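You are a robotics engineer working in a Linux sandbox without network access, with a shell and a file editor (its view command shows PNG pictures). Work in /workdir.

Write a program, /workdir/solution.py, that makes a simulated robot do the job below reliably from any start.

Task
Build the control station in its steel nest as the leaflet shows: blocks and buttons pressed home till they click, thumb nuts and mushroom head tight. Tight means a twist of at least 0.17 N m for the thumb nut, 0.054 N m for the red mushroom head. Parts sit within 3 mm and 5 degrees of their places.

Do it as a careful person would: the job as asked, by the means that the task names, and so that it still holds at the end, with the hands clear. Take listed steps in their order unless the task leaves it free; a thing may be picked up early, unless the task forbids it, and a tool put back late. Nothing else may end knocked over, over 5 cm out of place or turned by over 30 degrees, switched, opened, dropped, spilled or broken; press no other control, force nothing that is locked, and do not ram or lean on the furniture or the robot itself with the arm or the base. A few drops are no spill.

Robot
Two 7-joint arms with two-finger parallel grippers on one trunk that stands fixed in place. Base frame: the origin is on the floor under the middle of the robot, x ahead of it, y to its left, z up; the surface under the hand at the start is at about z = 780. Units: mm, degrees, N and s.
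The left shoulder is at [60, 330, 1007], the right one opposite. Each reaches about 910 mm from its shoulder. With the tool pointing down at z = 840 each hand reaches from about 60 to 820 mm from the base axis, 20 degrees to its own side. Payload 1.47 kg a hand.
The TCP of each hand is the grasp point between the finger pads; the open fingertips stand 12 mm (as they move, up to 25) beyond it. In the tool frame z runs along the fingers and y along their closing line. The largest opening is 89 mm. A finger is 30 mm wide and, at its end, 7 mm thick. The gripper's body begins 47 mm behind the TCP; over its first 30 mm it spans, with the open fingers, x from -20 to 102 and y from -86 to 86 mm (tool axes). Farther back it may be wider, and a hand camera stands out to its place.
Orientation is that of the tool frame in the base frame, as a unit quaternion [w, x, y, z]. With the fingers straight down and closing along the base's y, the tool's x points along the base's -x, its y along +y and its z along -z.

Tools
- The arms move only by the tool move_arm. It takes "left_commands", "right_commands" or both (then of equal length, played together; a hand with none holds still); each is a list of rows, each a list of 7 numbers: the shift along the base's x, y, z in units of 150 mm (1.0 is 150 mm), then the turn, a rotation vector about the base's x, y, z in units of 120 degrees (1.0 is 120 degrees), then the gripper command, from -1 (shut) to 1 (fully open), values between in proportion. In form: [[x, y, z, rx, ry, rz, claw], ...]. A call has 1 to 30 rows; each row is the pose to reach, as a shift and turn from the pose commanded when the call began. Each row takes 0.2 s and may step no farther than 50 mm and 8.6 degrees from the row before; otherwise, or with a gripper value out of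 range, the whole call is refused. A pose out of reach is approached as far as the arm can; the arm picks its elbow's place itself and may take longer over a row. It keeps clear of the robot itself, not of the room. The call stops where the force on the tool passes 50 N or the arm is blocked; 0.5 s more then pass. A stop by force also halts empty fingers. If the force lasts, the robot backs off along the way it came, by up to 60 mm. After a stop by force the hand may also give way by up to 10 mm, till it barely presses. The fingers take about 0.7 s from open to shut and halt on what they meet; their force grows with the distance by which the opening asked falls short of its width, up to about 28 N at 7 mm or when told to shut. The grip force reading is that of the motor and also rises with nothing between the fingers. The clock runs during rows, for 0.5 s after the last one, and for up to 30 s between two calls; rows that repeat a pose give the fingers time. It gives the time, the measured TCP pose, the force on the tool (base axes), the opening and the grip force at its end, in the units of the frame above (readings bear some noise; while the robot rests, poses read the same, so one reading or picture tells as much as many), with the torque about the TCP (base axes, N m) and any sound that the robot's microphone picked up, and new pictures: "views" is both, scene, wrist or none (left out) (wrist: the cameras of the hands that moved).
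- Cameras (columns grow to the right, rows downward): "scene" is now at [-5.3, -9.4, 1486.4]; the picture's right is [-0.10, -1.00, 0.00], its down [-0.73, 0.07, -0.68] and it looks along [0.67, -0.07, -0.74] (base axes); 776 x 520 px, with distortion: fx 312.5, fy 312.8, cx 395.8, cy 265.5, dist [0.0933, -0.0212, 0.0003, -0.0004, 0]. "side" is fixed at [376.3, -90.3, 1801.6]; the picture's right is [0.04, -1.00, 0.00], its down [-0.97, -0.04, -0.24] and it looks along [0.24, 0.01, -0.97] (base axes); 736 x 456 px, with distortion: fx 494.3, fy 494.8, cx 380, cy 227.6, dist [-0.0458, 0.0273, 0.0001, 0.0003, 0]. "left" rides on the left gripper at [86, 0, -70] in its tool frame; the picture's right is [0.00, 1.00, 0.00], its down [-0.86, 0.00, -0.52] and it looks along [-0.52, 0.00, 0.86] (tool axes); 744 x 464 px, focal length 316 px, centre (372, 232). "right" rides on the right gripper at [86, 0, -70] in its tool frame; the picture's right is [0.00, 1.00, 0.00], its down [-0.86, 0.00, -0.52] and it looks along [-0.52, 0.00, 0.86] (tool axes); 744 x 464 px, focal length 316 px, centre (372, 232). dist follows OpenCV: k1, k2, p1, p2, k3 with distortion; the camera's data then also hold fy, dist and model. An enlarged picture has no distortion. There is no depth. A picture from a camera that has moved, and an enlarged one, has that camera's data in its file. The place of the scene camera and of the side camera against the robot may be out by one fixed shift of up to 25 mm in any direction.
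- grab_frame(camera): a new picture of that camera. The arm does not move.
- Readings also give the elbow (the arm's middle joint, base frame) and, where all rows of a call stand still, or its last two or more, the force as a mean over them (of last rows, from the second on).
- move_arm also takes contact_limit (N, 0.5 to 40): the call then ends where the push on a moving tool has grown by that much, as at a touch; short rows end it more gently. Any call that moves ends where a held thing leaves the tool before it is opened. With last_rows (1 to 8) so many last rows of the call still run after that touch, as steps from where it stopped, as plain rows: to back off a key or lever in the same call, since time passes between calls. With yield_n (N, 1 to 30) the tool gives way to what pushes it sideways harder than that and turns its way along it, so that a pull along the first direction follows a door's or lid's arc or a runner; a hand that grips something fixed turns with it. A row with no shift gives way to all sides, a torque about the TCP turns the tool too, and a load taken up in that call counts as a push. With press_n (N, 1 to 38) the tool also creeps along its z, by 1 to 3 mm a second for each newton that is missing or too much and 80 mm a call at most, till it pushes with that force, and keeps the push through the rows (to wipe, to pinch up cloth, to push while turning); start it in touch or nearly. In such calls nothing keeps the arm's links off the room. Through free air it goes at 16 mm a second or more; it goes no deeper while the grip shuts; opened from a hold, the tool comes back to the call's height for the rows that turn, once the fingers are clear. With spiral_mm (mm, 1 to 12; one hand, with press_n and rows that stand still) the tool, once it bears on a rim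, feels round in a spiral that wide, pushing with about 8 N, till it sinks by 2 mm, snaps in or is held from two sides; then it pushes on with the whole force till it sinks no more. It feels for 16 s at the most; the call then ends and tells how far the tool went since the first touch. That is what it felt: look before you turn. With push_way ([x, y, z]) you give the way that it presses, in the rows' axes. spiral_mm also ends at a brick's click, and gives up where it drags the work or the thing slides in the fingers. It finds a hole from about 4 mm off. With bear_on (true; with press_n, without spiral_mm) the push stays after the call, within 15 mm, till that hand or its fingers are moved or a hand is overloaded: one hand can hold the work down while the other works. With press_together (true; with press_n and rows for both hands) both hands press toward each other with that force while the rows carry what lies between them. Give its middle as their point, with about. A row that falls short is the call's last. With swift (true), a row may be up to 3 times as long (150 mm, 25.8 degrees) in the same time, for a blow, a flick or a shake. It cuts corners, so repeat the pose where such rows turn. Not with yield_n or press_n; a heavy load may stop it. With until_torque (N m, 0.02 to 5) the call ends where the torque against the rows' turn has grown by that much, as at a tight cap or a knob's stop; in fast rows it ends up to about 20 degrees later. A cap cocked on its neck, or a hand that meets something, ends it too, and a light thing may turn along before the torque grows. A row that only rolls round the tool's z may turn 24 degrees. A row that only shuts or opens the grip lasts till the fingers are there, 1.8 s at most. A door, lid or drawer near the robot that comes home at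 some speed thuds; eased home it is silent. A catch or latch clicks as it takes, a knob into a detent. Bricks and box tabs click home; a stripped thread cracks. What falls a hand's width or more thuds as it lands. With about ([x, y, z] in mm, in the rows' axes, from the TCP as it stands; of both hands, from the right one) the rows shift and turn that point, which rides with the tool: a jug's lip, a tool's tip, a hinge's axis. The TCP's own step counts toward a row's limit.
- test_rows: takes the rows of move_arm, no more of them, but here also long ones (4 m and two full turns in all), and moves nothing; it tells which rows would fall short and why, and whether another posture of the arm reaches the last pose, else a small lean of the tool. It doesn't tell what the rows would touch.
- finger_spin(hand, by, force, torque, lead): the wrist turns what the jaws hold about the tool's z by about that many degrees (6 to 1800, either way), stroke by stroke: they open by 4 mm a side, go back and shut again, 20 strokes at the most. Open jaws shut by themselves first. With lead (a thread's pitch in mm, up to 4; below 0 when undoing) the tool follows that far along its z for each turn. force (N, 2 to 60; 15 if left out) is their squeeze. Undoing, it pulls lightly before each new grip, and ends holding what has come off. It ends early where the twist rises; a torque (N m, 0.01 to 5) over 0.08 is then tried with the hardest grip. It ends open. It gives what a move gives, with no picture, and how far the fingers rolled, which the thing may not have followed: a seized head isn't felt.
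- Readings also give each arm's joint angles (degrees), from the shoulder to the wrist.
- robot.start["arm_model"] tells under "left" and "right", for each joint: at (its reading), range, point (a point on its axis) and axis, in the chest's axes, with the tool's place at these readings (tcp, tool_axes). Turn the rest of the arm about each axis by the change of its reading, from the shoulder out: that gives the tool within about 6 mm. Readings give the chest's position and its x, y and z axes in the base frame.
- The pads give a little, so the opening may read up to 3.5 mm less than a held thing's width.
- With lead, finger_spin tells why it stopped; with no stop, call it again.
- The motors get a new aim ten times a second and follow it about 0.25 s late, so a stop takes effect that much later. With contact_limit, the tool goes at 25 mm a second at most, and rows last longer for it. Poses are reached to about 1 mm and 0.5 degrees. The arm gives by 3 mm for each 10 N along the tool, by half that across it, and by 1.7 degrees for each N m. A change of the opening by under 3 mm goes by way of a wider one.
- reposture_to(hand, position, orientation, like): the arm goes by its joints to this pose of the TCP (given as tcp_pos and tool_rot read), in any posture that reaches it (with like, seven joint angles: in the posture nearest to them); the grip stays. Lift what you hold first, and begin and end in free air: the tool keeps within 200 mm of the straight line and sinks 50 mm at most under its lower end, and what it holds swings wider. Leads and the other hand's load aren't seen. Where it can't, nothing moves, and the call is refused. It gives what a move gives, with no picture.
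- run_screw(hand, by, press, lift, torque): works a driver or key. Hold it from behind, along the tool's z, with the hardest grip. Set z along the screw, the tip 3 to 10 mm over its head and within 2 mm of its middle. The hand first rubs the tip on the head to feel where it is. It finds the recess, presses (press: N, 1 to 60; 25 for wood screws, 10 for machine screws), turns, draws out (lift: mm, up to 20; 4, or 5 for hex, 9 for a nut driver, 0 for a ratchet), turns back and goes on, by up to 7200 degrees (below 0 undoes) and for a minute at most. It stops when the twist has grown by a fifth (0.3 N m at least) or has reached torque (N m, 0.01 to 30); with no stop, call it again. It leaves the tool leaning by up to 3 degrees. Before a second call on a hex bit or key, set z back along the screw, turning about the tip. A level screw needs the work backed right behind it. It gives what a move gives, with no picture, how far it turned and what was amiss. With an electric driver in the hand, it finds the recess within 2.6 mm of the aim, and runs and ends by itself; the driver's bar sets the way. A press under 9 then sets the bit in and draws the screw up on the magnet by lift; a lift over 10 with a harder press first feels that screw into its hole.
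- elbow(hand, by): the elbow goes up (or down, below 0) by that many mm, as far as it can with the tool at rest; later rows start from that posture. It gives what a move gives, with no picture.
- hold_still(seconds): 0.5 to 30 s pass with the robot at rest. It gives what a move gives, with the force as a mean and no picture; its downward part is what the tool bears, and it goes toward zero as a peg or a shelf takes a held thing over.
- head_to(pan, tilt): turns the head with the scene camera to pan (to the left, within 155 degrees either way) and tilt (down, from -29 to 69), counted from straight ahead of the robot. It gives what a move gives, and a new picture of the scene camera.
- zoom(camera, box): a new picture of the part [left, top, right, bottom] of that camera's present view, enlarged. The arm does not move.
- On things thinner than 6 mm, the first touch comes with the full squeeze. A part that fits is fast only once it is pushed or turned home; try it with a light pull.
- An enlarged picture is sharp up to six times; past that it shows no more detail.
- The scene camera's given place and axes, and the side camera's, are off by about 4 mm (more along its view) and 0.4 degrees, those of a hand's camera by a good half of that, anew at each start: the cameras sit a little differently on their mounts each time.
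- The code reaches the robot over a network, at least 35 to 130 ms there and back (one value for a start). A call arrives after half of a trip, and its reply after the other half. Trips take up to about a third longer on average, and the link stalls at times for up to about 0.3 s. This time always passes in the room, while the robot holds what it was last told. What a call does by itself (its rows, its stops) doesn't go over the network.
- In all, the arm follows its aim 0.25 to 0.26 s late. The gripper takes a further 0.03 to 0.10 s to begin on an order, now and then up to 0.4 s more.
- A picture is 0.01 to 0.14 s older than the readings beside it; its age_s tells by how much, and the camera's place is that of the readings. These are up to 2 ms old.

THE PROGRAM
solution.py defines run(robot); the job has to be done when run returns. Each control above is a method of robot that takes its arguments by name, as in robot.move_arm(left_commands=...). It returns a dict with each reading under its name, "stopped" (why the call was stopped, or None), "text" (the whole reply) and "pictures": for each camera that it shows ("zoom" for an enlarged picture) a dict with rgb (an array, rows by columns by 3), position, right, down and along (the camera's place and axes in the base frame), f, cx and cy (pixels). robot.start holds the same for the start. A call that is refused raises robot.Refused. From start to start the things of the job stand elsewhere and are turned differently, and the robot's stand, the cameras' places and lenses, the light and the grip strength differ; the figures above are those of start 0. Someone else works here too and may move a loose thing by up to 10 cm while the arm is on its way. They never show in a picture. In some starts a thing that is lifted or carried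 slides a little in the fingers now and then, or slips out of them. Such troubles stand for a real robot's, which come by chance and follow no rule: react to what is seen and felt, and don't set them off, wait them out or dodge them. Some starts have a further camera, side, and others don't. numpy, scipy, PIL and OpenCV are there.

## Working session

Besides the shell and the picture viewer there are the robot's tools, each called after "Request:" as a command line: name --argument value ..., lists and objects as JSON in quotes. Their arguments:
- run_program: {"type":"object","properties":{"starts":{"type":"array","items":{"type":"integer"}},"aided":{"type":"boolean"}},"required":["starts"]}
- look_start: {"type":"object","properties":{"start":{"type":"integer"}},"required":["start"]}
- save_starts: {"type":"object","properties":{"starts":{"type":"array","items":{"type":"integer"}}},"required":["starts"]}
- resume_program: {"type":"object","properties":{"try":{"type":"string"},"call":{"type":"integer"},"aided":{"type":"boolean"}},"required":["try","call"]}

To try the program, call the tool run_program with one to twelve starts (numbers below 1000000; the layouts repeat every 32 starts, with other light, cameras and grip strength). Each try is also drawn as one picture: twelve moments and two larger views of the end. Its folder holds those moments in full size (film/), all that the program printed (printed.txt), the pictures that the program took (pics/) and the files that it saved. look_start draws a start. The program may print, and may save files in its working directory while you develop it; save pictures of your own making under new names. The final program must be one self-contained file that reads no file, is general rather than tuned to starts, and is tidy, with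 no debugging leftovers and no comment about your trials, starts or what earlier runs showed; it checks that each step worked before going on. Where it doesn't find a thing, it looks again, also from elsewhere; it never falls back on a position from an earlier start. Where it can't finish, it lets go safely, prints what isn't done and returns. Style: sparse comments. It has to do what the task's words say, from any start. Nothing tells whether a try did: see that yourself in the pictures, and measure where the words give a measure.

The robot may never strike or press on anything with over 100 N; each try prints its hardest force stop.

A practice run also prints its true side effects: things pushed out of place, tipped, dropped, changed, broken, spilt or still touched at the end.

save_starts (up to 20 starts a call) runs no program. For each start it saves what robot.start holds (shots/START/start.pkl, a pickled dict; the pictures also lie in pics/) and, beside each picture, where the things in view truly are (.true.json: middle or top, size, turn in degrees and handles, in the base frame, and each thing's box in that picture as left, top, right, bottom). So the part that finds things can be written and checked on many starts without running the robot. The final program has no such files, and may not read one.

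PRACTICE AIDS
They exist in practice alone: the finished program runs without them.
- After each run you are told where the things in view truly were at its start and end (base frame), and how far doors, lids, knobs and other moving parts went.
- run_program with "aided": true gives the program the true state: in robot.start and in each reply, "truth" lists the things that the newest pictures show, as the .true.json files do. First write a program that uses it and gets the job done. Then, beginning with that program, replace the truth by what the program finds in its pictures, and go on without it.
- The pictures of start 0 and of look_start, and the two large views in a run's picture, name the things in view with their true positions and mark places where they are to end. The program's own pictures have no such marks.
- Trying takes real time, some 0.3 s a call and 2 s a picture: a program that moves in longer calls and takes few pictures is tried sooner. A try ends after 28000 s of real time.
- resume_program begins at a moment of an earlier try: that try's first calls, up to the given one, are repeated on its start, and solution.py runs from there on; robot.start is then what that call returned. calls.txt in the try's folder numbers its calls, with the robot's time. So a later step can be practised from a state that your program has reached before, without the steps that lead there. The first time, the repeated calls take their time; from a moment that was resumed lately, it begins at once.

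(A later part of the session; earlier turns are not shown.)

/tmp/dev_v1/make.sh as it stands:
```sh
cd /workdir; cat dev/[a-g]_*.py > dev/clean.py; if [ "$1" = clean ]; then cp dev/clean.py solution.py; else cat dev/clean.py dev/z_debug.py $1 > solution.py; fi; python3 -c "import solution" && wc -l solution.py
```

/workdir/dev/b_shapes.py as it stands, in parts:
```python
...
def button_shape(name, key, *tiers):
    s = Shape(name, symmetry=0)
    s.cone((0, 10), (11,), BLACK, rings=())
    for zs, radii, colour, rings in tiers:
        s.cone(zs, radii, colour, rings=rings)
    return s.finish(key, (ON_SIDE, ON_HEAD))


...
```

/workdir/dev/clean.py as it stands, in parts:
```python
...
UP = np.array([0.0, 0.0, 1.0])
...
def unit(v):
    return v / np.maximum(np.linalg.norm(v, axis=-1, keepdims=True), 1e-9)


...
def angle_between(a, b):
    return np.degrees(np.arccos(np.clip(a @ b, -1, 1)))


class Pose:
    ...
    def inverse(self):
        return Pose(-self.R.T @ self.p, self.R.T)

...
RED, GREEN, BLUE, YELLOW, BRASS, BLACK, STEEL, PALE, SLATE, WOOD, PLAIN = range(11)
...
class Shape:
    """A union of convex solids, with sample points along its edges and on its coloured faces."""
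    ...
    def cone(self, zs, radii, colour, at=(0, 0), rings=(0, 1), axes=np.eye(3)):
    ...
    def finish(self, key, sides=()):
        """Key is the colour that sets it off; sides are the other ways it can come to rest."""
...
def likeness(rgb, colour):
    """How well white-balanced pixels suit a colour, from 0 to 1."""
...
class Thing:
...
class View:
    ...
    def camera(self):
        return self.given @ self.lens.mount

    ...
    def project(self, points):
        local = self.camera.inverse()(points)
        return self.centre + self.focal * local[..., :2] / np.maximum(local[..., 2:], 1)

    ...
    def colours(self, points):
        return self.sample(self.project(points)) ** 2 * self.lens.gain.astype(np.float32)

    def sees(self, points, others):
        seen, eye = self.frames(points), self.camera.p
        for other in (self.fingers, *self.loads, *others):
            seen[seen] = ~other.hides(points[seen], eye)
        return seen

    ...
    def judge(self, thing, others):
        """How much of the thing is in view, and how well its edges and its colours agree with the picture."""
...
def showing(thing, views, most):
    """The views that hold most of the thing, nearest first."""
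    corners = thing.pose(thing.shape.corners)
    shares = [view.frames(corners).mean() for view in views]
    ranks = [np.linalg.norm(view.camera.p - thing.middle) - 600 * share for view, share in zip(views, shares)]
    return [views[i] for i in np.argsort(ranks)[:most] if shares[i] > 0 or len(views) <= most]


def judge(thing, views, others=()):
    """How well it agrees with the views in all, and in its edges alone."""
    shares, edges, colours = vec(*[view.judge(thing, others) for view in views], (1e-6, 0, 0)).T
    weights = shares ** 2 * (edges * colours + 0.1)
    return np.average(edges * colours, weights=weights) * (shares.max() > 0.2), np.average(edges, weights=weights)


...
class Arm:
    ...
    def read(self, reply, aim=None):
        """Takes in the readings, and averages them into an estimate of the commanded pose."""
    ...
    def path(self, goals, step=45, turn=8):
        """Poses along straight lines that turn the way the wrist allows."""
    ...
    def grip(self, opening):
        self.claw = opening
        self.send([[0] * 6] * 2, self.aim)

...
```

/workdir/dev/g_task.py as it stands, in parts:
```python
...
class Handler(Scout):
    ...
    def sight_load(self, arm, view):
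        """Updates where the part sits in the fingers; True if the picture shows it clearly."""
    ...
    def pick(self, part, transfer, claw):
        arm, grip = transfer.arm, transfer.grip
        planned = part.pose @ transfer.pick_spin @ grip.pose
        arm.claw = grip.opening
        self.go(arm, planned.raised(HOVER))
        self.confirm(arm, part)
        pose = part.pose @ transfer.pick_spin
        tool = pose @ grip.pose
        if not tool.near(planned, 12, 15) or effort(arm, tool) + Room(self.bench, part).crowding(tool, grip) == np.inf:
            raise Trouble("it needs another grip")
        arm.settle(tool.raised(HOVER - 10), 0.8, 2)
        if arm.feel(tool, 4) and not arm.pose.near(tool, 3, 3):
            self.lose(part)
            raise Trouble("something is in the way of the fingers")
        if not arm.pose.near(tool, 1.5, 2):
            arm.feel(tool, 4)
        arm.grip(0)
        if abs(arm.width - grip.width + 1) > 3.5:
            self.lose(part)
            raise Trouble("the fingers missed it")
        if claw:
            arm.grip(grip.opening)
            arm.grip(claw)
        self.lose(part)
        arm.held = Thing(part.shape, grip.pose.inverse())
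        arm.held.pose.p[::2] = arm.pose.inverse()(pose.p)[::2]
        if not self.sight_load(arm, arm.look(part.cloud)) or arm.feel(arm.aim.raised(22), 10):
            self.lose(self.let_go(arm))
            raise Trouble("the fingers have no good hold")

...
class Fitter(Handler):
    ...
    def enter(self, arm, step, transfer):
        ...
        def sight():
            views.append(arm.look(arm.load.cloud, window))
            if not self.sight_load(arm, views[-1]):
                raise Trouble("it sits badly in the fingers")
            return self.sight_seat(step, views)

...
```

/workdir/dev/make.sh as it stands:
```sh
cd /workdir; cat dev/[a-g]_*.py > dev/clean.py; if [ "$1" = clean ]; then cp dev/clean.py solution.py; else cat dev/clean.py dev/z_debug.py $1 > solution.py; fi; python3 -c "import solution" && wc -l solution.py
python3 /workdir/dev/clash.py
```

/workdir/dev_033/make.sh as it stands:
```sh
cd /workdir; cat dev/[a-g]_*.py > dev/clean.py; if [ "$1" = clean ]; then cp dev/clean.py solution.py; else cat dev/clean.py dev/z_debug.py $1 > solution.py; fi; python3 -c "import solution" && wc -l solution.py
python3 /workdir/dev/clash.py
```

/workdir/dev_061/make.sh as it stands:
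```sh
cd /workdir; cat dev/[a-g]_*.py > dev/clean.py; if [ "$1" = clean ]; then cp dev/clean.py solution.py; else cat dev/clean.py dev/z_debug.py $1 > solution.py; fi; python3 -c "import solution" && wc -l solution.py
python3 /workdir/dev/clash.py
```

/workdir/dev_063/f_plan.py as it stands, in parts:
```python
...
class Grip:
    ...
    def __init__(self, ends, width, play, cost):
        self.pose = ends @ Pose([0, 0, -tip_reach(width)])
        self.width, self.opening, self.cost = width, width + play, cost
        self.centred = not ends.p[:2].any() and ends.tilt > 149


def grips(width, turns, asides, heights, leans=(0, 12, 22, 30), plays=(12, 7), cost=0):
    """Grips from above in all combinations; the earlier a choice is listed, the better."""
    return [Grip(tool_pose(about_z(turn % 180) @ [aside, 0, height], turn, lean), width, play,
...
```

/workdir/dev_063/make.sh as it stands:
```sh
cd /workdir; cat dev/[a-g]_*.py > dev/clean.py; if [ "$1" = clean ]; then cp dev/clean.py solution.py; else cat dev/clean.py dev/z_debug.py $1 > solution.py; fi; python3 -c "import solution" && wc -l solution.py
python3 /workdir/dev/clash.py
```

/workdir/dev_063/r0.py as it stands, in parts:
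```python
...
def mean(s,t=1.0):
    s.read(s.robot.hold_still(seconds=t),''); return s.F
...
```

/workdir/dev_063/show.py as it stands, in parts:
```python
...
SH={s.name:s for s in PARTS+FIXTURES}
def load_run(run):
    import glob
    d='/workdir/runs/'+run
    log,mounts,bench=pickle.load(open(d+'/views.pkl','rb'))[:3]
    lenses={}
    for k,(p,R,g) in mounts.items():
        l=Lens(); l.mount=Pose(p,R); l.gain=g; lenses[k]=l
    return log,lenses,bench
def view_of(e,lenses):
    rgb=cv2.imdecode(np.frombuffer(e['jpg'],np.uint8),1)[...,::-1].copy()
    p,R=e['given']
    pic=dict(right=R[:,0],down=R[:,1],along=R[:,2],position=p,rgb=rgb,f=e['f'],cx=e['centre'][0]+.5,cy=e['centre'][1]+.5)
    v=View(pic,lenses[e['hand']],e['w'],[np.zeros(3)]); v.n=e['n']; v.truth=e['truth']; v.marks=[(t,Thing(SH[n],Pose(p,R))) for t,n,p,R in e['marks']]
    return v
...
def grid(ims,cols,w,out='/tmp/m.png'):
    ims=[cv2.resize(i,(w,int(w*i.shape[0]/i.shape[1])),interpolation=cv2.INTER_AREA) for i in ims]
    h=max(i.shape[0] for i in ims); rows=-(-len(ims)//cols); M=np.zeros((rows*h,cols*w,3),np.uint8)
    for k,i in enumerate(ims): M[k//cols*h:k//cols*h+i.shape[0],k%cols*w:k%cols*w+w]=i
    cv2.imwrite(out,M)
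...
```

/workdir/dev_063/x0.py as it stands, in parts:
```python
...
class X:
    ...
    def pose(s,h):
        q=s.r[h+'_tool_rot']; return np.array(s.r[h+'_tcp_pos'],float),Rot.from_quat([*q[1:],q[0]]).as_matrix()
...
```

```bash
cd /workdir; sh dev/make.sh clean >/dev/null; for s in 27 48 49 53; do echo == $s; sed -n '/PLAN thumb nut/,$p' runs/065_start$s/log.txt | grep -E "DROP|LIES|TROUBLE|search|found|PLAN|RESULT|confirm|UNCLEAR|FAILED" | cut -c1-190; done
```

```text
== 27
[ 396 c245] PLAN thumb nut [507. -16. 780.] direct left cost 0.2 w 24 op 36 [0. 0. 5.] lean 0 real 549
[ 401 c247]   confirm #74 thumb nut sc 0.94 [506.7 -16.6 779.8] err xy [0.7 0.4] foot -0.2 yaw 0.0 tilt 0.0/0
[ 517 c320] PLAN thumb nut [712. -23. 780.] direct right cost 3.3 w 24 op 36 [0. 0. 8.] lean 12 real 798
[ 528 c324]   confirm #80 thumb nut sc 0.82 [711.6 -24.2 779.8] err xy [-0.4 -0.2] foot -0.2 yaw 0.0 tilt 0.0/0
[ 639 c391] PLAN run button [ 560. -366.  784.] direct right cost 3.1 w 29 op 41 [ 0.   0.  13.5] lean 0 real 965
[ 649 c394]   confirm #86 run button sc 0.66 [ 559.7 -366.2  783.8] err xy [-0.3  0.9] foot -0.2 yaw 0.0 tilt 0.0/0
[ 675 c412] PLAN pilot lens [ 545. -187.  784.] direct right cost 1.3 w 29 op 41 [ 0.   0.  13.5] lean 0 real 1000
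== 48
[ 363 c234] PLAN thumb nut [553.   9. 784.] direct left cost 0.4 w 24 op 36 [0. 0. 5.] lean 0 real 499
[ 366 c236]   confirm #74 thumb nut sc 0.82 [552.9   9.  783.7] err xy [-0.1 -0. ] foot -0.3 yaw 0.0 tilt 0.0/0
[ 379 c243] DROP thumb nut [12.  3. -0.]
[ 382 c246] LIES thumb nut [736. 185. 788.] [780.0, 796.0] tilt 0 yaw 89.0
[ 382 c246] LIES thumb nut [578. 262. 852.] [837.0, 867.0] tilt 33 yaw -18.0
[ 384 c247] TROUBLE it slipped out of the fingers
[ 401 c257] search (0, 0.6) {} 0s views [76, 79] [577. 264.] missing ['thumb nut']
[ 401 c257] search (1, 0.6) {} 5s views [76, 79] [577. 264.] missing ['thumb nut']
[ 401 c257] search (2, 0.6) {} 19s views [76, 79] [577. 264.] missing ['thumb nut']
[ 401 c257] search (3, 0.6) {} 6s views [76, 79] [577. 264.] missing ['thumb nut']
[ 450 c267] search (0, 0.6) {} 1s views [80, 83] [553.   9.] missing ['thumb nut']
[ 450 c267] search (1, 0.6) {} 5s views [80, 83] [553.   9.] missing ['thumb nut']
[ 450 c267] search (2, 0.6) {} 15s views [80, 83] [553.   9.] missing ['thumb nut']
[ 450 c267] search (3, 0.6) {} 6s views [80, 83] [553.   9.] missing ['thumb nut']
[ 450 c267]    found thumb nut 0.58 [582. 263. 843.] err xy [1.7 0.7] foot 4.2 yaw 0.0 tilt 18.7/33
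[ 450 c267] PLAN thumb nut [582. 263. 843.] direct left cost 1.6 w 24 op 36 [-7.  0.  5.] lean 0 real 658
[ 485 c270]   confirm(free) #84 thumb nut sc 0.98 [577. 262. 841.] err xy [1.5 0.2] foot 1.8 yaw 0.0 tilt 17.9/33
[ 485 c270] TROUBLE it needs another grip
[ 485 c270] PLAN thumb nut [577. 262. 841.] direct left cost 2.3 w 24 op 36 [0. 0. 8.] lean 0 real 698
[ 490 c272]   confirm(free) #85 thumb nut sc 0.84 [577.6 262.  844.1] err xy [2.3 0.4] foot 4.7 yaw 0.0 tilt 19.9/33
[ 514 c291] RESULT thumb nut True real 748
[ 514 c291] PLAN thumb nut [736. 185. 780.] direct left cost 2.4 w 24 op 31 [0. 0. 5.] lean 0 real 749
[ 517 c293]   confirm #90 thumb nut sc 0.91 [735.5 185.  779.7] err xy [-0.5  0. ] foot -0.3 yaw 0.0 tilt 0.0/0
[ 528 c300] DROP thumb nut [ 5. 25. -0.]
[ 532 c303] LIES thumb nut [569. 126. 850.] [842.0, 858.0] tilt 0 yaw 58.0
[ 532 c303] LIES thumb nut [564. 259. 856.] [848.0, 864.0] tilt 0 yaw -40.0
[ 533 c304] TROUBLE it slipped out of the fingers
[ 552 c315] search (0, 0.6) {} 1s views [92, 95] [570. 125.] missing ['thumb nut']
[ 552 c315] search (1, 0.6) {} 9s views [92, 95] [570. 125.] missing ['thumb nut']
[ 552 c315]    found thumb nut 0.83 [568. 126. 842.] err xy [-0.6 -0.1] foot -0.5 yaw 0.0 tilt 0.0/0
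[ 552 c315] search (2, 0.6) {} 15s views [92, 95] [570. 125.] missing []
[ 552 c315] PLAN thumb nut [568. 126. 842.] direct left cost 1.3 w 24 op 36 [7. 0. 5.] lean 0 real 833
[ 581 c317]   confirm #96 thumb nut sc 0.85 [568.6 126.  841.6] err xy [-0.4 -0. ] foot -0.4 yaw 0.0 tilt 0.0/0
[ 604 c336] RESULT thumb nut True real 886
[ 604 c336] PLAN run button [523. -82. 784.] direct left cost 0.8 w 29 op 41 [ 0.   0.  13.5] lean 0 real 886
[ 606 c338]   confirm #101 run button sc 0.63 [522.6 -81.6 783.7] err xy [-0.4  0.4] foot -0.3 yaw 0.0 tilt 0.0/0
[ 619 c344] DROP run button [ 3. 33. -0.]
[ 622 c347] LIES green run button [568. 254. 877.] [864.0, 890.0] tilt 0 yaw -51.0
== 49
[ 361 c234] PLAN thumb nut [ 515. -227.  784.] direct right cost 0.2 w 24 op 36 [0. 0. 5.] lean 0 real 512
[ 369 c237]   confirm #74 thumb nut sc 0.82 [ 514.8 -227.1  783.7] err xy [-0.2 -0.1] foot -0.3 yaw 0.0 tilt 0.0/0
[ 380 c243] DROP thumb nut [ 16. -14.  -0.]
[ 383 c246] LIES thumb nut [509. 122. 850.] [842.0, 858.0] tilt 0 yaw -124.0
[ 383 c246] LIES thumb nut [725. -47. 788.] [780.0, 796.0] tilt 0 yaw 6.0
[ 385 c247] TROUBLE it slipped out of the fingers
[ 404 c258] search (0, 0.6) {} 0s views [76, 79] [509. 122.] missing ['thumb nut']
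[ 404 c258]    found thumb nut 0.75 [509. 121. 842.] err xy [ 0.4 -0.7] foot -0.4 yaw 0.0 tilt 0.0/0
[ 404 c258] search (1, 0.6) {} 1s views [76, 79] [509. 122.] missing []
[ 404 c258] PLAN thumb nut [509. 121. 842.] direct left cost 0.2 w 24 op 36 [0. 0. 5.] lean 0 real 564
[ 410 c260]   confirm #80 thumb nut sc 0.92 [509.  121.5 841.6] err xy [ 0.  -0.5] foot -0.4 yaw 0.0 tilt 0.0/0
[ 434 c282] RESULT thumb nut True real 626
[ 434 c282] PLAN thumb nut [725. -48. 780.] direct right cost 5.1 w 24 op 36 [0. 0. 8.] lean 12 real 626
[ 444 c285]   confirm #85 thumb nut sc 0.90 [724.9 -47.5 779.7] err xy [-0.1 -0.5] foot -0.3 yaw 0.0 tilt 0.0/0
[ 454 c292] DROP thumb nut [-25.   4.   0.]
[ 458 c295] LIES thumb nut [493. 137. 856.] [848.0, 864.0] tilt 0 yaw -117.0
[ 458 c295] LIES thumb nut [628. 119. 850.] [842.0, 858.0] tilt 0 yaw 4.0
[ 459 c296] TROUBLE it slipped out of the fingers
[ 479 c307] search (0, 0.6) {} 1s views [87, 90] [629. 118.] missing ['thumb nut']
[ 479 c307] search (1, 0.6) {} 4s views [87, 90] [629. 118.] missing ['thumb nut']
[ 479 c307]    found thumb nut 0.74 [628. 118. 842.] err xy [ 0.  -0.5] foot -0.4 yaw 0.0 tilt 0.0/0
[ 479 c307] search (2, 0.6) {} 16s views [87, 90] [629. 118.] missing []
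[ 479 c307] PLAN thumb nut [628. 118. 842.] direct left cost 0.2 w 24 op 36 [0. 0. 5.] lean 0 real 717
[ 504 c309]   confirm #91 thumb nut sc 0.88 [628.5 118.9 841.6] err xy [ 0.5 -0.1] foot -0.4 yaw 0.0 tilt 0.0/0
[ 524 c326] RESULT thumb nut True real 780
[ 524 c326] PLAN run button [ 558. -291.  784.] direct right cost 1.2 w 29 op 41 [ 0.   0.  13.5] lean 0 real 780
[ 533 c330]   confirm #96 run button sc 0.64 [ 557.8 -290.1  783.7] err xy [-0.2 -0.1] foot -0.3 yaw 0.0 tilt 0.0/0
[ 546 c336] DROP run button [-12. -19.   0.]
[ 550 c339] LIES green run button [518. 111. 855.] [842.0, 868.0] tilt 0 yaw 21.0
[ 552 c340] TROUBLE it slipped out of the fingers
[ 573 c352] search (0, 0.6) {} 0s views [98, 101] [517. 112.] missing ['run button']
[ 573 c352] search (1, 0.6) {} 9s views [98, 101] [517. 112.] missing ['run button']
[ 573 c352] search (2, 0.6) {} 19s views [98, 101] [517. 112.] missing ['run button']
[ 573 c352] search (3, 0.6) {} 10s views [98, 101] [517. 112.] missing ['run button']
[ 630 c365] search (0, 0.6) {} 0s views [102, 105] [ 558. -290.] missing ['run button']
[ 630 c365] search (1, 0.6) {} 6s views [102, 105] [ 558. -290.] missing ['run button']
[ 630 c365] search (2, 0.6) {} 2s views [102, 105] [ 558. -290.] missing ['run button']
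[ 630 c365] search (3, 0.6) {} 2s views [102, 105] [ 558. -290.] missing ['run button']
[ 630 c365]    found run button 0.58 [518. 111. 842.] err xy [ 0.3 -0.4] foot -0.4 yaw 0.0 tilt 0.0/0
[ 630 c365] PLAN run button [518. 111. 842.] direct left cost 0.7 w 29 op 41 [ 0.   0.  13.5] lean 0 real 932
[ 649 c369]   confirm #106 run button sc 0.51 [517.8 110.9 841.6] err xy [-0.2 -0.1] foot -0.4 yaw 0.0 tilt 0.0/0
[ 670 c388] RESULT run button True real 974
[ 670 c388] PLAN pilot lens [650.   3. 780.] direct left cost 1.3 w 29 op 41 [ 0.   0.  13.5] lean 0 real 974
[ 673 c390]   confirm #111 pilot lens sc 0.75 [650.3   4.  779.7] err xy [-0.7 -0. ] foot -0.3 yaw 0.0 tilt 0.0/0
[ 694 c407] RESULT pilot lens True real 1002
[ 694 c407] PLAN stop actuator [ 630. -205.  784.] direct right cost 4.4 w 29 op 41 [ 0.  0. 16.] lean 12 real 1003
== 53
[ 367 c234] PLAN thumb nut [425. -10. 780.] direct left cost 0.2 w 24 op 36 [0. 0. 5.] lean 0 real 517
[ 370 c236]   confirm #74 thumb nut sc 0.95 [424.5  -9.2 779.7] err xy [-0.5 -0.2] foot -0.3 yaw 0.0 tilt 0.0/0
[ 380 c242] DROP thumb nut [ 11. -53.   0.]
[ 384 c245] LIES thumb nut [575.  56. 850.] [842.0, 858.0] tilt 0 yaw 93.0
[ 384 c245] LIES thumb nut [731. -35. 788.] [780.0, 796.0] tilt 0 yaw 77.0
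[ 385 c246] TROUBLE it slipped out of the fingers
[ 402 c256] search (0, 0.6) {} 0s views [76, 79] [574.  57.] missing ['thumb nut']
[ 402 c256]    found thumb nut 0.76 [575.  56. 842.] err xy [ 0.1 -0.1] foot -0.2 yaw 0.0 tilt 0.0/0
[ 402 c256] search (1, 0.6) {} 1s views [76, 79] [574.  57.] missing []
[ 402 c256] PLAN thumb nut [575.  56. 842.] direct left cost 0.6 w 24 op 31 [0. 0. 5.] lean 0 real 561
[ 409 c258]   confirm #80 thumb nut sc 0.92 [574.9  56.3 841.8] err xy [-0.1  0.3] foot -0.2 yaw 0.0 tilt 0.0/0
[ 432 c278] RESULT thumb nut True real 618
[ 432 c278] PLAN thumb nut [731. -36. 780.] direct right cost 3.8 w 24 op 36 [0. 0. 8.] lean 12 real 619
[ 442 c281]   confirm #85 thumb nut sc 0.87 [730.9 -35.9 779.7] err xy [-0.1 -0.9] foot -0.3 yaw 0.0 tilt 0.0/0
[ 452 c288] DROP thumb nut [ 8. 51. -0.]
[ 456 c291] LIES thumb nut [564. 110. 856.] [848.0, 864.0] tilt 0 yaw 93.0
[ 456 c291] LIES thumb nut [571.   1. 850.] [842.0, 858.0] tilt 0 yaw 65.0
[ 458 c292] TROUBLE it slipped out of the fingers
[ 477 c303] search (0, 0.6) {} 1s views [87, 90] [571.   1.] missing ['thumb nut']
[ 477 c303]    found thumb nut 0.75 [571.   1. 842.] err xy [-0.3 -0.3] foot -0.1 yaw 0.0 tilt 0.0/0
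[ 477 c303] search (1, 0.6) {} 1s views [87, 90] [571.   1.] missing []
[ 477 c303] PLAN thumb nut [571.   1. 842.] direct right cost 0.2 w 24 op 36 [0. 0. 5.] lean 0 real 690
[ 497 c308]   confirm #91 thumb nut sc 0.83 [571.4   0.7 841.9] err xy [ 0.4 -0.3] foot -0.1 yaw 0.0 tilt 0.0/0
[ 518 c326] RESULT thumb nut True real 756
[ 518 c326] PLAN run button [ 497. -168.  784.] direct right cost 0.8 w 29 op 41 [ 0.   0.  13.5] lean 0 real 756
[ 520 c328]   confirm #96 run button sc 0.50 [ 496.5 -168.2  783.7] err xy [-0.5 -0.2] foot -0.3 yaw 0.0 tilt 0.0/0
[ 532 c334] DROP run button [-9.  9. -0.]
[ 535 c337] LIES green run button [554.  81. 855.] [842.0, 868.0] tilt 0 yaw 76.0
[ 537 c338] TROUBLE it slipped out of the fingers
[ 558 c350] search (0, 0.6) {} 0s views [98, 101] [555.  80.] missing ['run button']
[ 558 c350] search (1, 0.6) {} 13s views [98, 101] [555.  80.] missing ['run button']
[ 558 c350] search (2, 0.6) {} 20s views [98, 101] [555.  80.] missing ['run button']
[ 558 c350] search (3, 0.6) {} 11s views [98, 101] [555.  80.] missing ['run button']
[ 619 c363] search (0, 0.6) {} 0s views [102, 105] [ 496. -168.] missing ['run button']
[ 619 c363] search (1, 0.6) {} 10s views [102, 105] [ 496. -168.] missing ['run button']
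[ 619 c363] search (2, 0.6) {} 5s views [102, 105] [ 496. -168.] missing ['run button']
[ 619 c363] search (3, 0.6) {} 0s views [102, 105] [ 496. -168.] missing ['run button']
[ 619 c363]    found run button 0.60 [554.  81. 842.] err xy [ 0.1 -0.1] foot -0.1 yaw 0.0 tilt 0.0/0
[ 619 c363] PLAN run button [554.  81. 842.] direct left cost 1.0 w 29 op 41 [ 0.   0.  13.5] lean 0 real 918
[ 644 c368] TROUBLE it is not where it was
[ 644 c368]   confirm #106 run button sc 0.60 [554.1  80.9 841.9] err xy [ 0.1 -0.1] foot -0.1 yaw 0.0 tilt 0.0/0
[ 663 c378] search (0, 0.6) {} 0s views [107, 110] [554.  81.] missing ['run button']
[ 663 c378] search (1, 0.6) {} 11s views [107, 110] [554.  81.] missing ['run button']
[ 663 c378] search (2, 0.6) {} 21s views [107, 110] [554.  81.] missing ['run button']
[ 663 c378] search (3, 0.6) {} 11s views [107, 110] [554.  81.] missing ['run button']
```

```bash
cd /workdir; sed -n '/DROP run button/,$p' runs/065_start48/log.txt | cut -c1-170 | grep -v "slide" | head -40; python3 dev/show.py 065_start53 96 106 065_start49 96 106 065_start48 101 103 -c 3 -w 600; python3 - <<'E'
import sys; sys.path.insert(0,'dev')
from show import *
for run,ns in (('065_start53',(96,106)),('065_start49',(96,106)),('065_start48',(101,))):
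    log,lenses,_=load_run(run)
    for n in ns:
        v=view_of(log[n-1],lenses); t=v.marks[0][1]; print(run,n,np.round(v.judge(t,[]),2))
E
grep -h "confirm" runs/0{59,60,65}*/log.txt | sed -E 's/.*#[0-9]+ (.*) sc ([0-9.]+).*/\1:\2/' | python3 -c "
import sys,collections
d=collections.defaultdict(list)
for l in sys.stdin:
    k,v=l.strip().split(':'); d[k].append(float(v))
for k,v in d.items(): print(k,sorted(v)[:7],len(v))"
```

```text
[ 619 c344] DROP run button [ 3. 33. -0.]
[ 622 c347] LIES green run button [568. 254. 877.] [864.0, 890.0] tilt 0 yaw -51.0
[ 626 c349]   went left [532. 205. 909.] -240 [ -4   8  20 118  -3  55 -43] aside 11 [440. -45.  70.]
[ 626 c350]   load #103 run button sc 0.60 [527.3 213.2 867.8] err xy [-3.3  5.1] foot 2.1 yaw 0.0 tilt 21.8/0
[ 626 c350]       SHIFT [-10.21   0.21   4.  ] [  0.03 -21.68  -0.16] w 22.8
[ 626 c350]   base #103 cover sc 0.87 [563.8 179.7 819.6] err xy [-0.2 -0.3] foot -0.5 yaw -0.1 tilt 0.0/0
[ 626 c350]       moved [-0.6  -0.1   0.01]
[ 629 c352]   feel False [ 0.1 -0.1 -0.3] F [-0.3  0.4  0.8]
[ 629 c353]   load #104 run button sc 0.51 [564.1 221.8 846. ] err xy [-4.   6.8] foot 7.0 yaw 0.0 tilt 0.0/22
[ 629 c353]   base #104 cover sc 0.85 [563.7 179.7 819.6] err xy [-0.3 -0.3] foot -0.5 yaw -0.1 tilt 0.0/0
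[ 629 c353]       moved [-0.7  -0.06  0.01]
[ 633 c356]   settle 3 [0.4 0.  0.3] [ 0.1  0.1 -0.1]
[ 634 c357]   press 3 [ 0.3  0.1 13.2] -> [ 0.7 -0.1 12.9] F [-0.5  0.1  2.3] w 22.8
[ 665 c383]   load #105 run button sc 0.48 [563.6 223.5 847.8] err xy [-3.4  6.5] foot 6.8 yaw 0.0 tilt 0.0/21
[ 665 c383]   base #105 cover sc 0.79 [563.7 179.7 819.6] err xy [-0.3  0.7] foot -0.5 yaw -0.1 tilt 0.0/0
[ 665 c383]       moved [-0.71 -0.11  0.01]
[ 668 c385]   feel False [ 0.7  0.3 -0.4] F [-0.1 -0.2 -0.5]
[ 668 c386]   load #106 run button sc 0.51 [564.1 222.5 846.3] err xy [-3.8  6.5] foot 7.3 yaw 0.0 tilt 0.0/21
[ 668 c386]   base #106 cover sc 0.76 [563.9 179.6 819.6] err xy [-0.1  0.6] foot -0.5 yaw -0.2 tilt 0.0/0
[ 668 c386]       moved [-0.44 -0.18 -0.  ]
[ 671 c389]   settle 3 [ 0.3  0.7 -0.2] [ 0.   0.  -0.1]
[ 673 c390]   press 3 [ 0.3  0.8 12.8] -> [ 0.4  0.6 12.5] F [-2.2 -0.2  3.7] w 22.8
[ 679 c395] Traceback (most recent call last):
  File "solution.py", line 2114, in run
    try: _run(Spy(robot))
         ~~~~^^^^^^^^^^^^
  File "solution.py", line 1976, in run
    attempt("looking over the bench", builder.build)
    ~~~~~~~^^^^^^^^^^^^^^^^^^^^^^^^^^^^^^^^^^^^^^^^^
  File "solution.py", line 1967, in attempt
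    action(*arguments)
    ~~~~~~^^^^^^^^^^^^
  File "solution.py", line 2147, in _build
    try: b.advance(step)
         ~~~~~~~~~^^^^^^
  File "solution.py", line 1944, in advance
    self.install(transfer.arm, step, transfer)
    ~~~~~~~~~~~~^^^^^^^^^^^^^^^^^^^^^^^^^^^^^^
  File "solution.py", line 1743, in install
    self.push_home(arm, step, self.enter(arm, step, transfer), clicks)
065_start53 96 [1.   0.83 0.6 ]
065_start53 106 [1.   0.71 0.38]
065_start49 96 [1.   0.9  0.72]
065_start49 106 [1.   0.87 0.56]
065_start48 101 [1.   0.83 0.76]
box [0.53, 0.53, 0.55, 0.56, 0.58, 0.58, 0.59] 17
green contact block [0.85, 0.86, 0.86, 0.88, 0.89, 0.89, 0.89] 15
blue lamp block [0.74, 0.74, 0.78, 0.82, 0.83, 0.83, 0.83] 17
red contact block [0.83, 0.83, 0.86, 0.88, 0.88, 0.88, 0.89] 16
gland [0.61, 0.61, 0.62, 0.67, 0.68, 0.7, 0.71] 38
cover [0.67, 0.8, 0.82, 0.83, 0.84, 0.84, 0.85] 15
thumb nut [0.81, 0.82, 0.82, 0.82, 0.82, 0.83, 0.83] 37
run button [0.5, 0.51, 0.53, 0.56, 0.59, 0.6, 0.6] 17
pilot lens [0.75, 0.75, 0.77, 0.83, 0.86, 0.88, 0.89] 14
stop actuator [0.85, 0.87, 0.88, 0.9, 0.9, 0.91, 0.92] 11
mushroom head [0.75, 0.79, 0.87, 0.88, 0.89, 0.9, 0.91] 13
```

View /tmp/m.png

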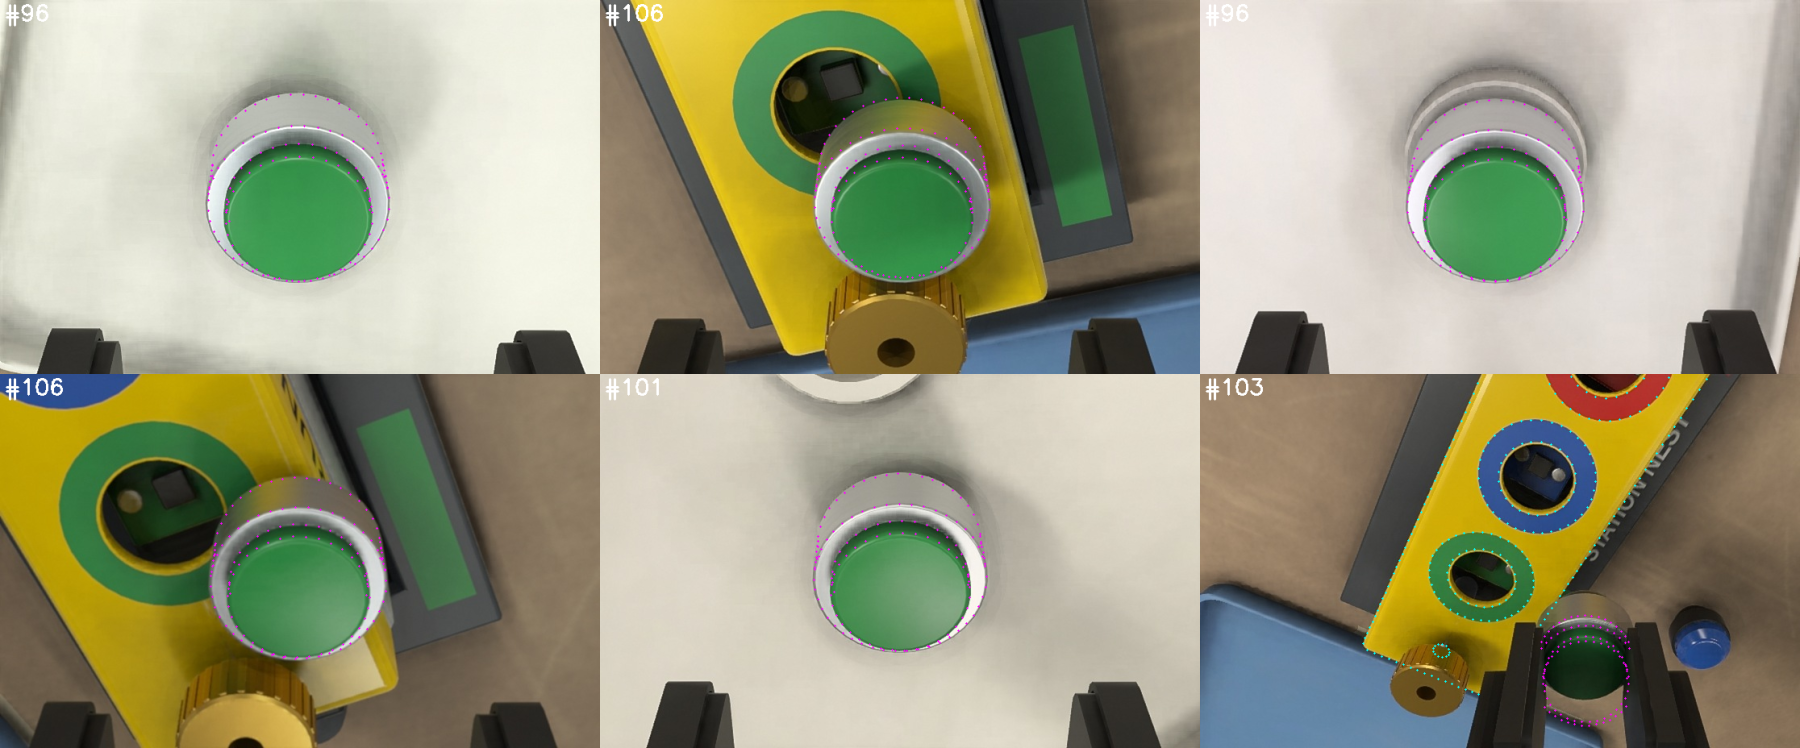

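```bash
cd /workdir; cat > /tmp/cs.py <<'E'
import sys; sys.path.insert(0,'/workdir/dev')
from show import *
for run in ('065_start53','065_start49','065_start48','065_start27'):
    log,lenses,_=load_run(run)
    for e in log:
        if e['marks'] and e['marks'][0][0][:4] in ('conf','veri') and e['marks'][0][1] in ('run button','box','gland','pilot lens'):
            v=view_of(e,lenses); t=v.marks[0][1]
            skin=t.shape.skin[t.shape.skin[:,6]!=PLAIN]; skin=skin[::1+len(skin)//1200]
            skin=skin[(unit(t.pose.inverse()(v.camera.p)-skin[:,:3])*skin[:,3:6]).sum(1)>0.3]
            skin=skin[v.sees(t.pose(skin[:,:3]),[t])]; rgb=v.colours(t.pose(skin[:,:3])[None])[0]
            print(run,e['n'],e['marks'][0][:2],np.round(v.judge(t,[]),2),[(int(c),int((skin[:,6]==c).sum()),round(float(likeness(rgb[skin[:,6]==c],c).mean()),2)) for c in np.unique(skin[:,6])])
E
python3 /tmp/cs.py | sort -k3,4 | cut -c1-170; grep -h "verify" runs/0{59,60,65}*/log.txt | sed -E 's/.*#[0-9]+ (.*) sc ([0-9.]+).*/\1:\2/' | python3 -c "
import sys,collections
d=collections.defaultdict(list)
for l in sys.stdin:
    k,v=l.strip().split(':'); d[k].append(float(v))
for k,v in d.items(): print(k,sorted(v)[:7],len(v))"
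```

```text
065_start27 39 ('confirm', 'box') [1.   0.86 0.75] [(0, 11, 0.95), (1, 13, 1.0), (2, 13, 0.92), (7, 193, 0.59)]
065_start48 39 ('confirm', 'box') [1.   0.89 0.68] [(0, 15, 0.84), (1, 9, 0.94), (2, 13, 0.69), (7, 194, 0.57)]
065_start49 39 ('confirm', 'box') [1.   0.83 0.73] [(0, 11, 0.94), (1, 13, 1.0), (2, 13, 0.89), (7, 193, 0.57)]
065_start53 39 ('confirm', 'box') [1.   0.87 0.71] [(0, 11, 0.76), (1, 13, 0.98), (2, 13, 0.8), (7, 193, 0.59)]
065_start27 59 ('confirm', 'gland') [1.   0.8  1.02] [(5, 155, 1.0), (6, 94, 1.0)]
065_start27 64 ('confirm', 'gland') [1.   0.83 1.02] [(5, 140, 1.0), (6, 49, 1.0)]
065_start48 59 ('confirm', 'gland') [1.   0.91 0.98] [(5, 240, 0.95), (6, 37, 1.0)]
065_start48 64 ('confirm', 'gland') [1.   0.91 0.74] [(5, 240, 0.63), (6, 36, 1.0)]
065_start49 59 ('confirm', 'gland') [1.   0.8  1.02] [(5, 155, 1.0), (6, 93, 1.0)]
065_start49 64 ('confirm', 'gland') [1.   0.85 0.73] [(5, 239, 0.62), (6, 36, 1.0)]
065_start53 59 ('confirm', 'gland') [1.   0.84 1.  ] [(5, 155, 0.97), (6, 94, 1.0)]
065_start53 64 ('confirm', 'gland') [1.   0.86 1.02] [(5, 104, 1.0), (6, 40, 1.0)]
065_start49 111 ('confirm', 'pilot lens') [1.   0.89 0.82] [(2, 171, 0.8), (5, 92, 0.81)]
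065_start27 86 ('confirm', 'run button') [1.   0.86 0.77] [(1, 140, 1.0), (5, 16, 0.31)]
065_start48 101 ('confirm', 'run button') [1.   0.83 0.76] [(1, 140, 1.0), (5, 16, 0.3)]
065_start49 106 ('confirm', 'run button') [1.   0.87 0.56] [(1, 140, 1.0), (5, 16, 0.08)]
065_start49 96 ('confirm', 'run button') [1.   0.9  0.72] [(1, 138, 1.0), (5, 16, 0.24)]
065_start53 106 ('confirm', 'run button') [1.   0.71 0.38] [(1, 140, 0.94), (5, 15, 0.0)]
065_start53 96 ('confirm', 'run button') [1.   0.83 0.6 ] [(1, 140, 1.0), (5, 15, 0.1)]
065_start27 43 ('verify', 'box') [1.   0.89 0.69] [(0, 11, 0.86), (1, 13, 1.0), (2, 13, 0.83), (7, 192, 0.54)]
065_start48 43 ('verify', 'box') [1.   0.89 0.7 ] [(0, 15, 0.95), (1, 9, 0.97), (2, 13, 0.68), (7, 192, 0.57)]
065_start49 43 ('verify', 'box') [0.98 0.86 0.73] [(0, 11, 1.0), (1, 13, 1.0), (2, 13, 0.9), (7, 190, 0.56)]
065_start53 43 ('verify', 'box') [1.   0.92 0.72] [(0, 11, 0.9), (1, 13, 1.0), (2, 13, 0.81), (7, 192, 0.57)]
065_start27 63 ('verify', 'gland') [1.   0.64 1.  ] [(5, 155, 0.97), (6, 94, 1.0)]
065_start27 68 ('verify', 'gland') [1.   0.67 1.01] [(5, 140, 0.98), (6, 49, 1.0)]
065_start48 63 ('verify', 'gland') [1.   0.64 0.92] [(5, 236, 0.88), (6, 33, 0.96)]
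065_start48 68 ('verify', 'gland') [1.   0.66 0.87] [(5, 239, 0.79), (6, 35, 1.0)]
065_start49 63 ('verify', 'gland') [1.   0.63 1.02] [(5, 155, 0.99), (6, 94, 1.0)]
065_start49 68 ('verify', 'gland') [1.   0.64 0.85] [(5, 236, 0.79), (6, 34, 0.95)]
065_start53 63 ('verify', 'gland') [1.   0.66 1.01] [(5, 155, 0.98), (6, 94, 1.0)]
065_start53 68 ('verify', 'gland') [1.   0.73 0.99] [(5, 104, 0.95), (6, 39, 1.0)]
065_start49 115 ('verify', 'pilot lens') [1.   0.93 0.79] [(2, 172, 0.86), (5, 95, 0.65)]
065_start27 90 ('verify', 'run button') [1.   0.9  0.34] [(1, 140, 1.0), (5, 21, 0.0)]
065_start49 110 ('verify', 'run button') [1.   0.88 0.34] [(1, 140, 1.0), (5, 21, 0.0)]
box [0.58, 0.6, 0.6, 0.6, 0.62, 0.62, 0.63] 15
green contact block [0.75, 0.77, 0.78, 0.78, 0.79, 0.81, 0.82] 15
blue lamp block [0.58, 0.64, 0.67, 0.69, 0.7, 0.72, 0.76] 15
red contact block [0.72, 0.73, 0.73, 0.75, 0.76, 0.76, 0.77] 15
gland [0.63, 0.66, 0.66, 0.68, 0.69, 0.7, 0.71] 30
cover [0.81, 0.81, 0.82, 0.82, 0.83, 0.83, 0.83] 15
thumb nut [0.36, 0.66, 0.7, 0.76, 0.76, 0.77, 0.78] 54
run button [0.86, 0.88, 0.88, 0.89, 0.9, 0.91, 0.92] 13
pilot lens [0.84, 0.85, 0.85, 0.86, 0.86, 0.87, 0.87] 12
stop actuator [0.6, 0.61, 0.61, 0.63, 0.63, 0.66, 0.66] 11
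mushroom head [0.8, 0.82, 0.82, 0.83, 0.84, 0.84, 0.84] 33
```

```bash
cd /workdir; python3 - <<'E'
import sys; sys.path.insert(0,'dev')
from show import *
ims=[]
for run in ('065_start53','065_start48','065_start27'):
    log,lenses,bench=load_run(run)
    t=[Thing(SH[n],Pose(p,R)) for n,p,R in bench[0] if n=='run button'][0]
    c=[]
    for e in log[:95]:
        d=e['given'][0]-t.middle; a=angle_between(unit(d),UP)
        if a>38 and e['f']/np.linalg.norm(d)>1.0: c.append((-e['f']/np.linalg.norm(d),e['n'],a))
    k=0
    for _,n,a in sorted(c):
        v=view_of(log[n-1],lenses)
        if v.sees(t.cloud,[]).all() and k<4:
            k+=1; u=v.project(t.middle); r=int(26*v.focal/np.linalg.norm(v.camera.p-t.middle))
            im=cv2.getRectSubPix(v.rgb[...,::-1].copy(),(2*r,2*r),tuple(map(float,u))); im=cv2.resize(im,(300,300),interpolation=cv2.INTER_CUBIC); cv2.putText(im,'%d'%a,(5,25),0,0.8,(0,0,255),2); ims.append(im)
grid(ims,6,300)
E
```

```text
(no output)
```

View /tmp/m.png

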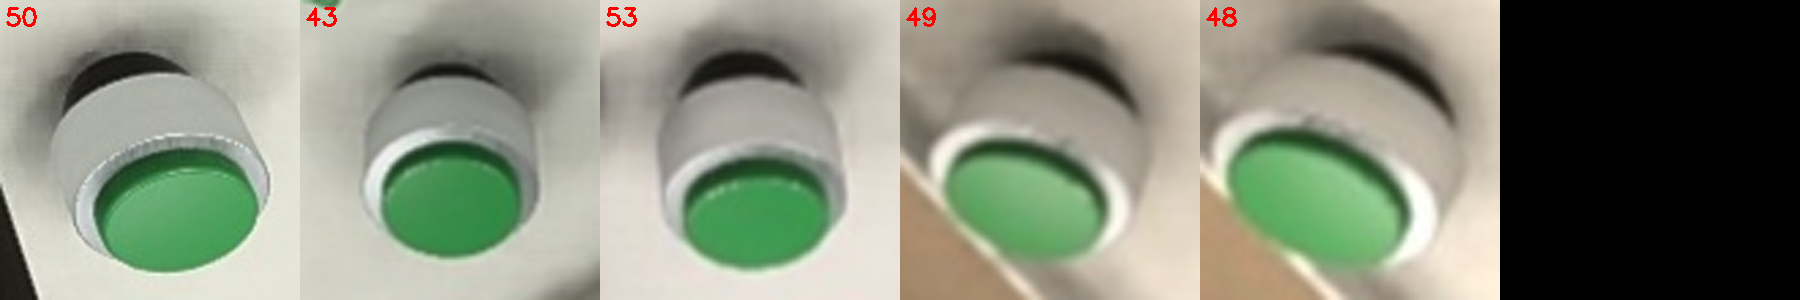

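```bash
cd /workdir; cat > /tmp/st.py <<'E'
import sys; sys.path.insert(0,'/workdir/dev')
from show import *
def mk(stem):
    s=Shape('run button',symmetry=0)
    for zs,r in stem: s.cone(zs,r,BLACK,rings=())
    s.cone((10,21.2),(14.3,),PLAIN); s.cone((21.2,25.3),(11.3,),GREEN); return s.finish(GREEN)
S=[mk([((0,10),(11,))]),mk([((0,10),(9,11))]),mk([((0,10),(8,11))]),mk([((0,3),(8,11)),((3,10),(11,))]),mk([((0,10),(9,))])]
for run in ('065_start53','065_start49','065_start48','065_start27','060_start38','060_start40','059_start33'):
    try: log,lenses,bench=load_run(run)
    except Exception as e: continue
    for e in log:
        if e['marks'] and e['marks'][0][0][:4]=='conf' and e['marks'][0][1]=='run button':
            v=view_of(e,lenses); t=v.marks[0][1]; print(run,e['n'],'%.0f'%angle_between(unit(v.camera.p-t.middle),UP),['%.2f/%.2f'%v.judge(Thing(s,t.pose),[])[1:] for s in S])
    t=[Thing(SH[n],Pose(p,R)) for n,p,R in bench[0] if n=='run button'][0]
    vs=showing(t,[view_of(e,lenses) for e in log[2:38]],5); print('   far',['%.2f'%judge(Thing(s,t.pose),vs)[0] for s in S])
E
python3 /tmp/st.py
```

```text
065_start53 96 30 ['0.83/0.60', '0.83/1.02', '0.83/1.02', '0.83/0.52', '0.83/1.02']
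065_start53 106 30 ['0.71/0.38', '0.71/0.96', '0.71/0.96', '0.71/0.47', '0.71/0.96']
   far ['0.78', '0.84', '0.84', '0.75', '0.84']
065_start49 96 29 ['0.90/0.72', '0.90/1.02', '0.90/1.02', '0.90/0.52', '0.90/1.02']
065_start49 106 29 ['0.87/0.56', '0.87/1.02', '0.87/1.02', '0.87/0.72', '0.87/1.02']
   far ['0.87', '0.88', '0.89', '0.87', '0.88']
065_start48 101 30 ['0.83/0.76', '0.83/1.02', '0.83/1.02', '0.83/0.52', '0.83/1.02']
   far ['0.72', '0.79', '0.82', '0.73', '0.79']
065_start27 86 30 ['0.86/0.77', '0.86/1.02', '0.86/1.02', '0.86/0.52', '0.86/1.02']
   far ['0.87', '0.88', '0.89', '0.86', '0.88']
060_start38 86 29 ['0.84/0.78', '0.84/1.02', '0.84/1.02', '0.84/0.55', '0.84/1.02']
   far ['0.80', '0.81', '0.81', '0.79', '0.81']
060_start40 114 30 ['0.90/0.62', '0.90/1.02', '0.90/1.02', '0.90/0.52', '0.90/1.02']
   far ['0.79', '0.83', '0.85', '0.79', '0.82']
```

```bash
cd /workdir; python3 - <<'E'
def sub(f,a,b):
    s=open(f).read(); assert s.count(a)==1,(f,a,s.count(a)); open(f,'w').write(s.replace(a,b))
sub('dev/b_shapes.py','s.cone((0, 10), (11,), BLACK, rings=())','s.cone((0, 10), (8.5, 11), BLACK, rings=())')
sub('dev/g_task.py','''            if not self.sight_load(arm, views[-1]):
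''','''            if not self.sight_load(arm, views[-1]) or not transfer.grip.fits(arm.width):
''')
sub('dev/g_task.py','''        if abs(arm.width - grip.width + 1) > 3.5:
''','''        if not grip.fits(arm.width):
''')
sub('dev/f_plan.py','''        self.centred = not ends.p[:2].any() and ends.tilt > 149
''','''        self.centred = not ends.p[:2].any() and ends.tilt > 149

    def fits(self, opening):
        return -4.5 < opening - self.width < 2.5
''')
E
sed -e 's/D.rng.random()<0.45 and/D.rng.random()<0.1 and/' -e 's/D.cap=2700/D.cap=2000/' -e 's/(0.15 if step.shape.large else 0.35 if step.shape is GLAND else 0.65)/(0.4 if step.shape.large else 0.5 if step.shape is GLAND else 0.65)/' -e 's/k=int(D.rng.integers(0,len(shifts)-2))/k=int(D.rng.integers(len(shifts)\/\/3,len(shifts)-1))/' /tmp/drop.py > /tmp/drop3.py; diff /tmp/drop.py /tmp/drop3.py; grep -h "  press" runs/0{59,60,65}*/log.txt | awk '{printf "%d\n",$NF}' | sort -n | uniq -c | tr '\n' ';'; sh dev/make.sh /tmp/drop3.py
```

```text
8c8
<         D.drop=False; k=int(D.rng.integers(0,len(shifts)-2)); say('DROP',arm.held.shape.name,k,len(shifts))
---
>         D.drop=False; k=int(D.rng.integers(len(shifts)//3,len(shifts)-1)); say('DROP',arm.held.shape.name,k,len(shifts))
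10c10
<         if D.rng.random()<0.45 and not held.shape.large:
---
>         if D.rng.random()<0.1 and not held.shape.large:
24c24
<         D.drop=D.rng.random()<(0.15 if step.shape.large else 0.35 if step.shape is GLAND else 0.65)
---
>         D.drop=D.rng.random()<(0.4 if step.shape.large else 0.5 if step.shape is GLAND else 0.65)
32c32
< Builder.build=_build; D.cap=2700
---
> Builder.build=_build; D.cap=2000
    174 0;     53 19;    105 20;      2 22;     21 23;     53 24;     10 25;     70 28;      2 29;     14 39;      8 40;     22 55;     38 56;2156 solution.py
twice: ['run']
undefined: set()
```

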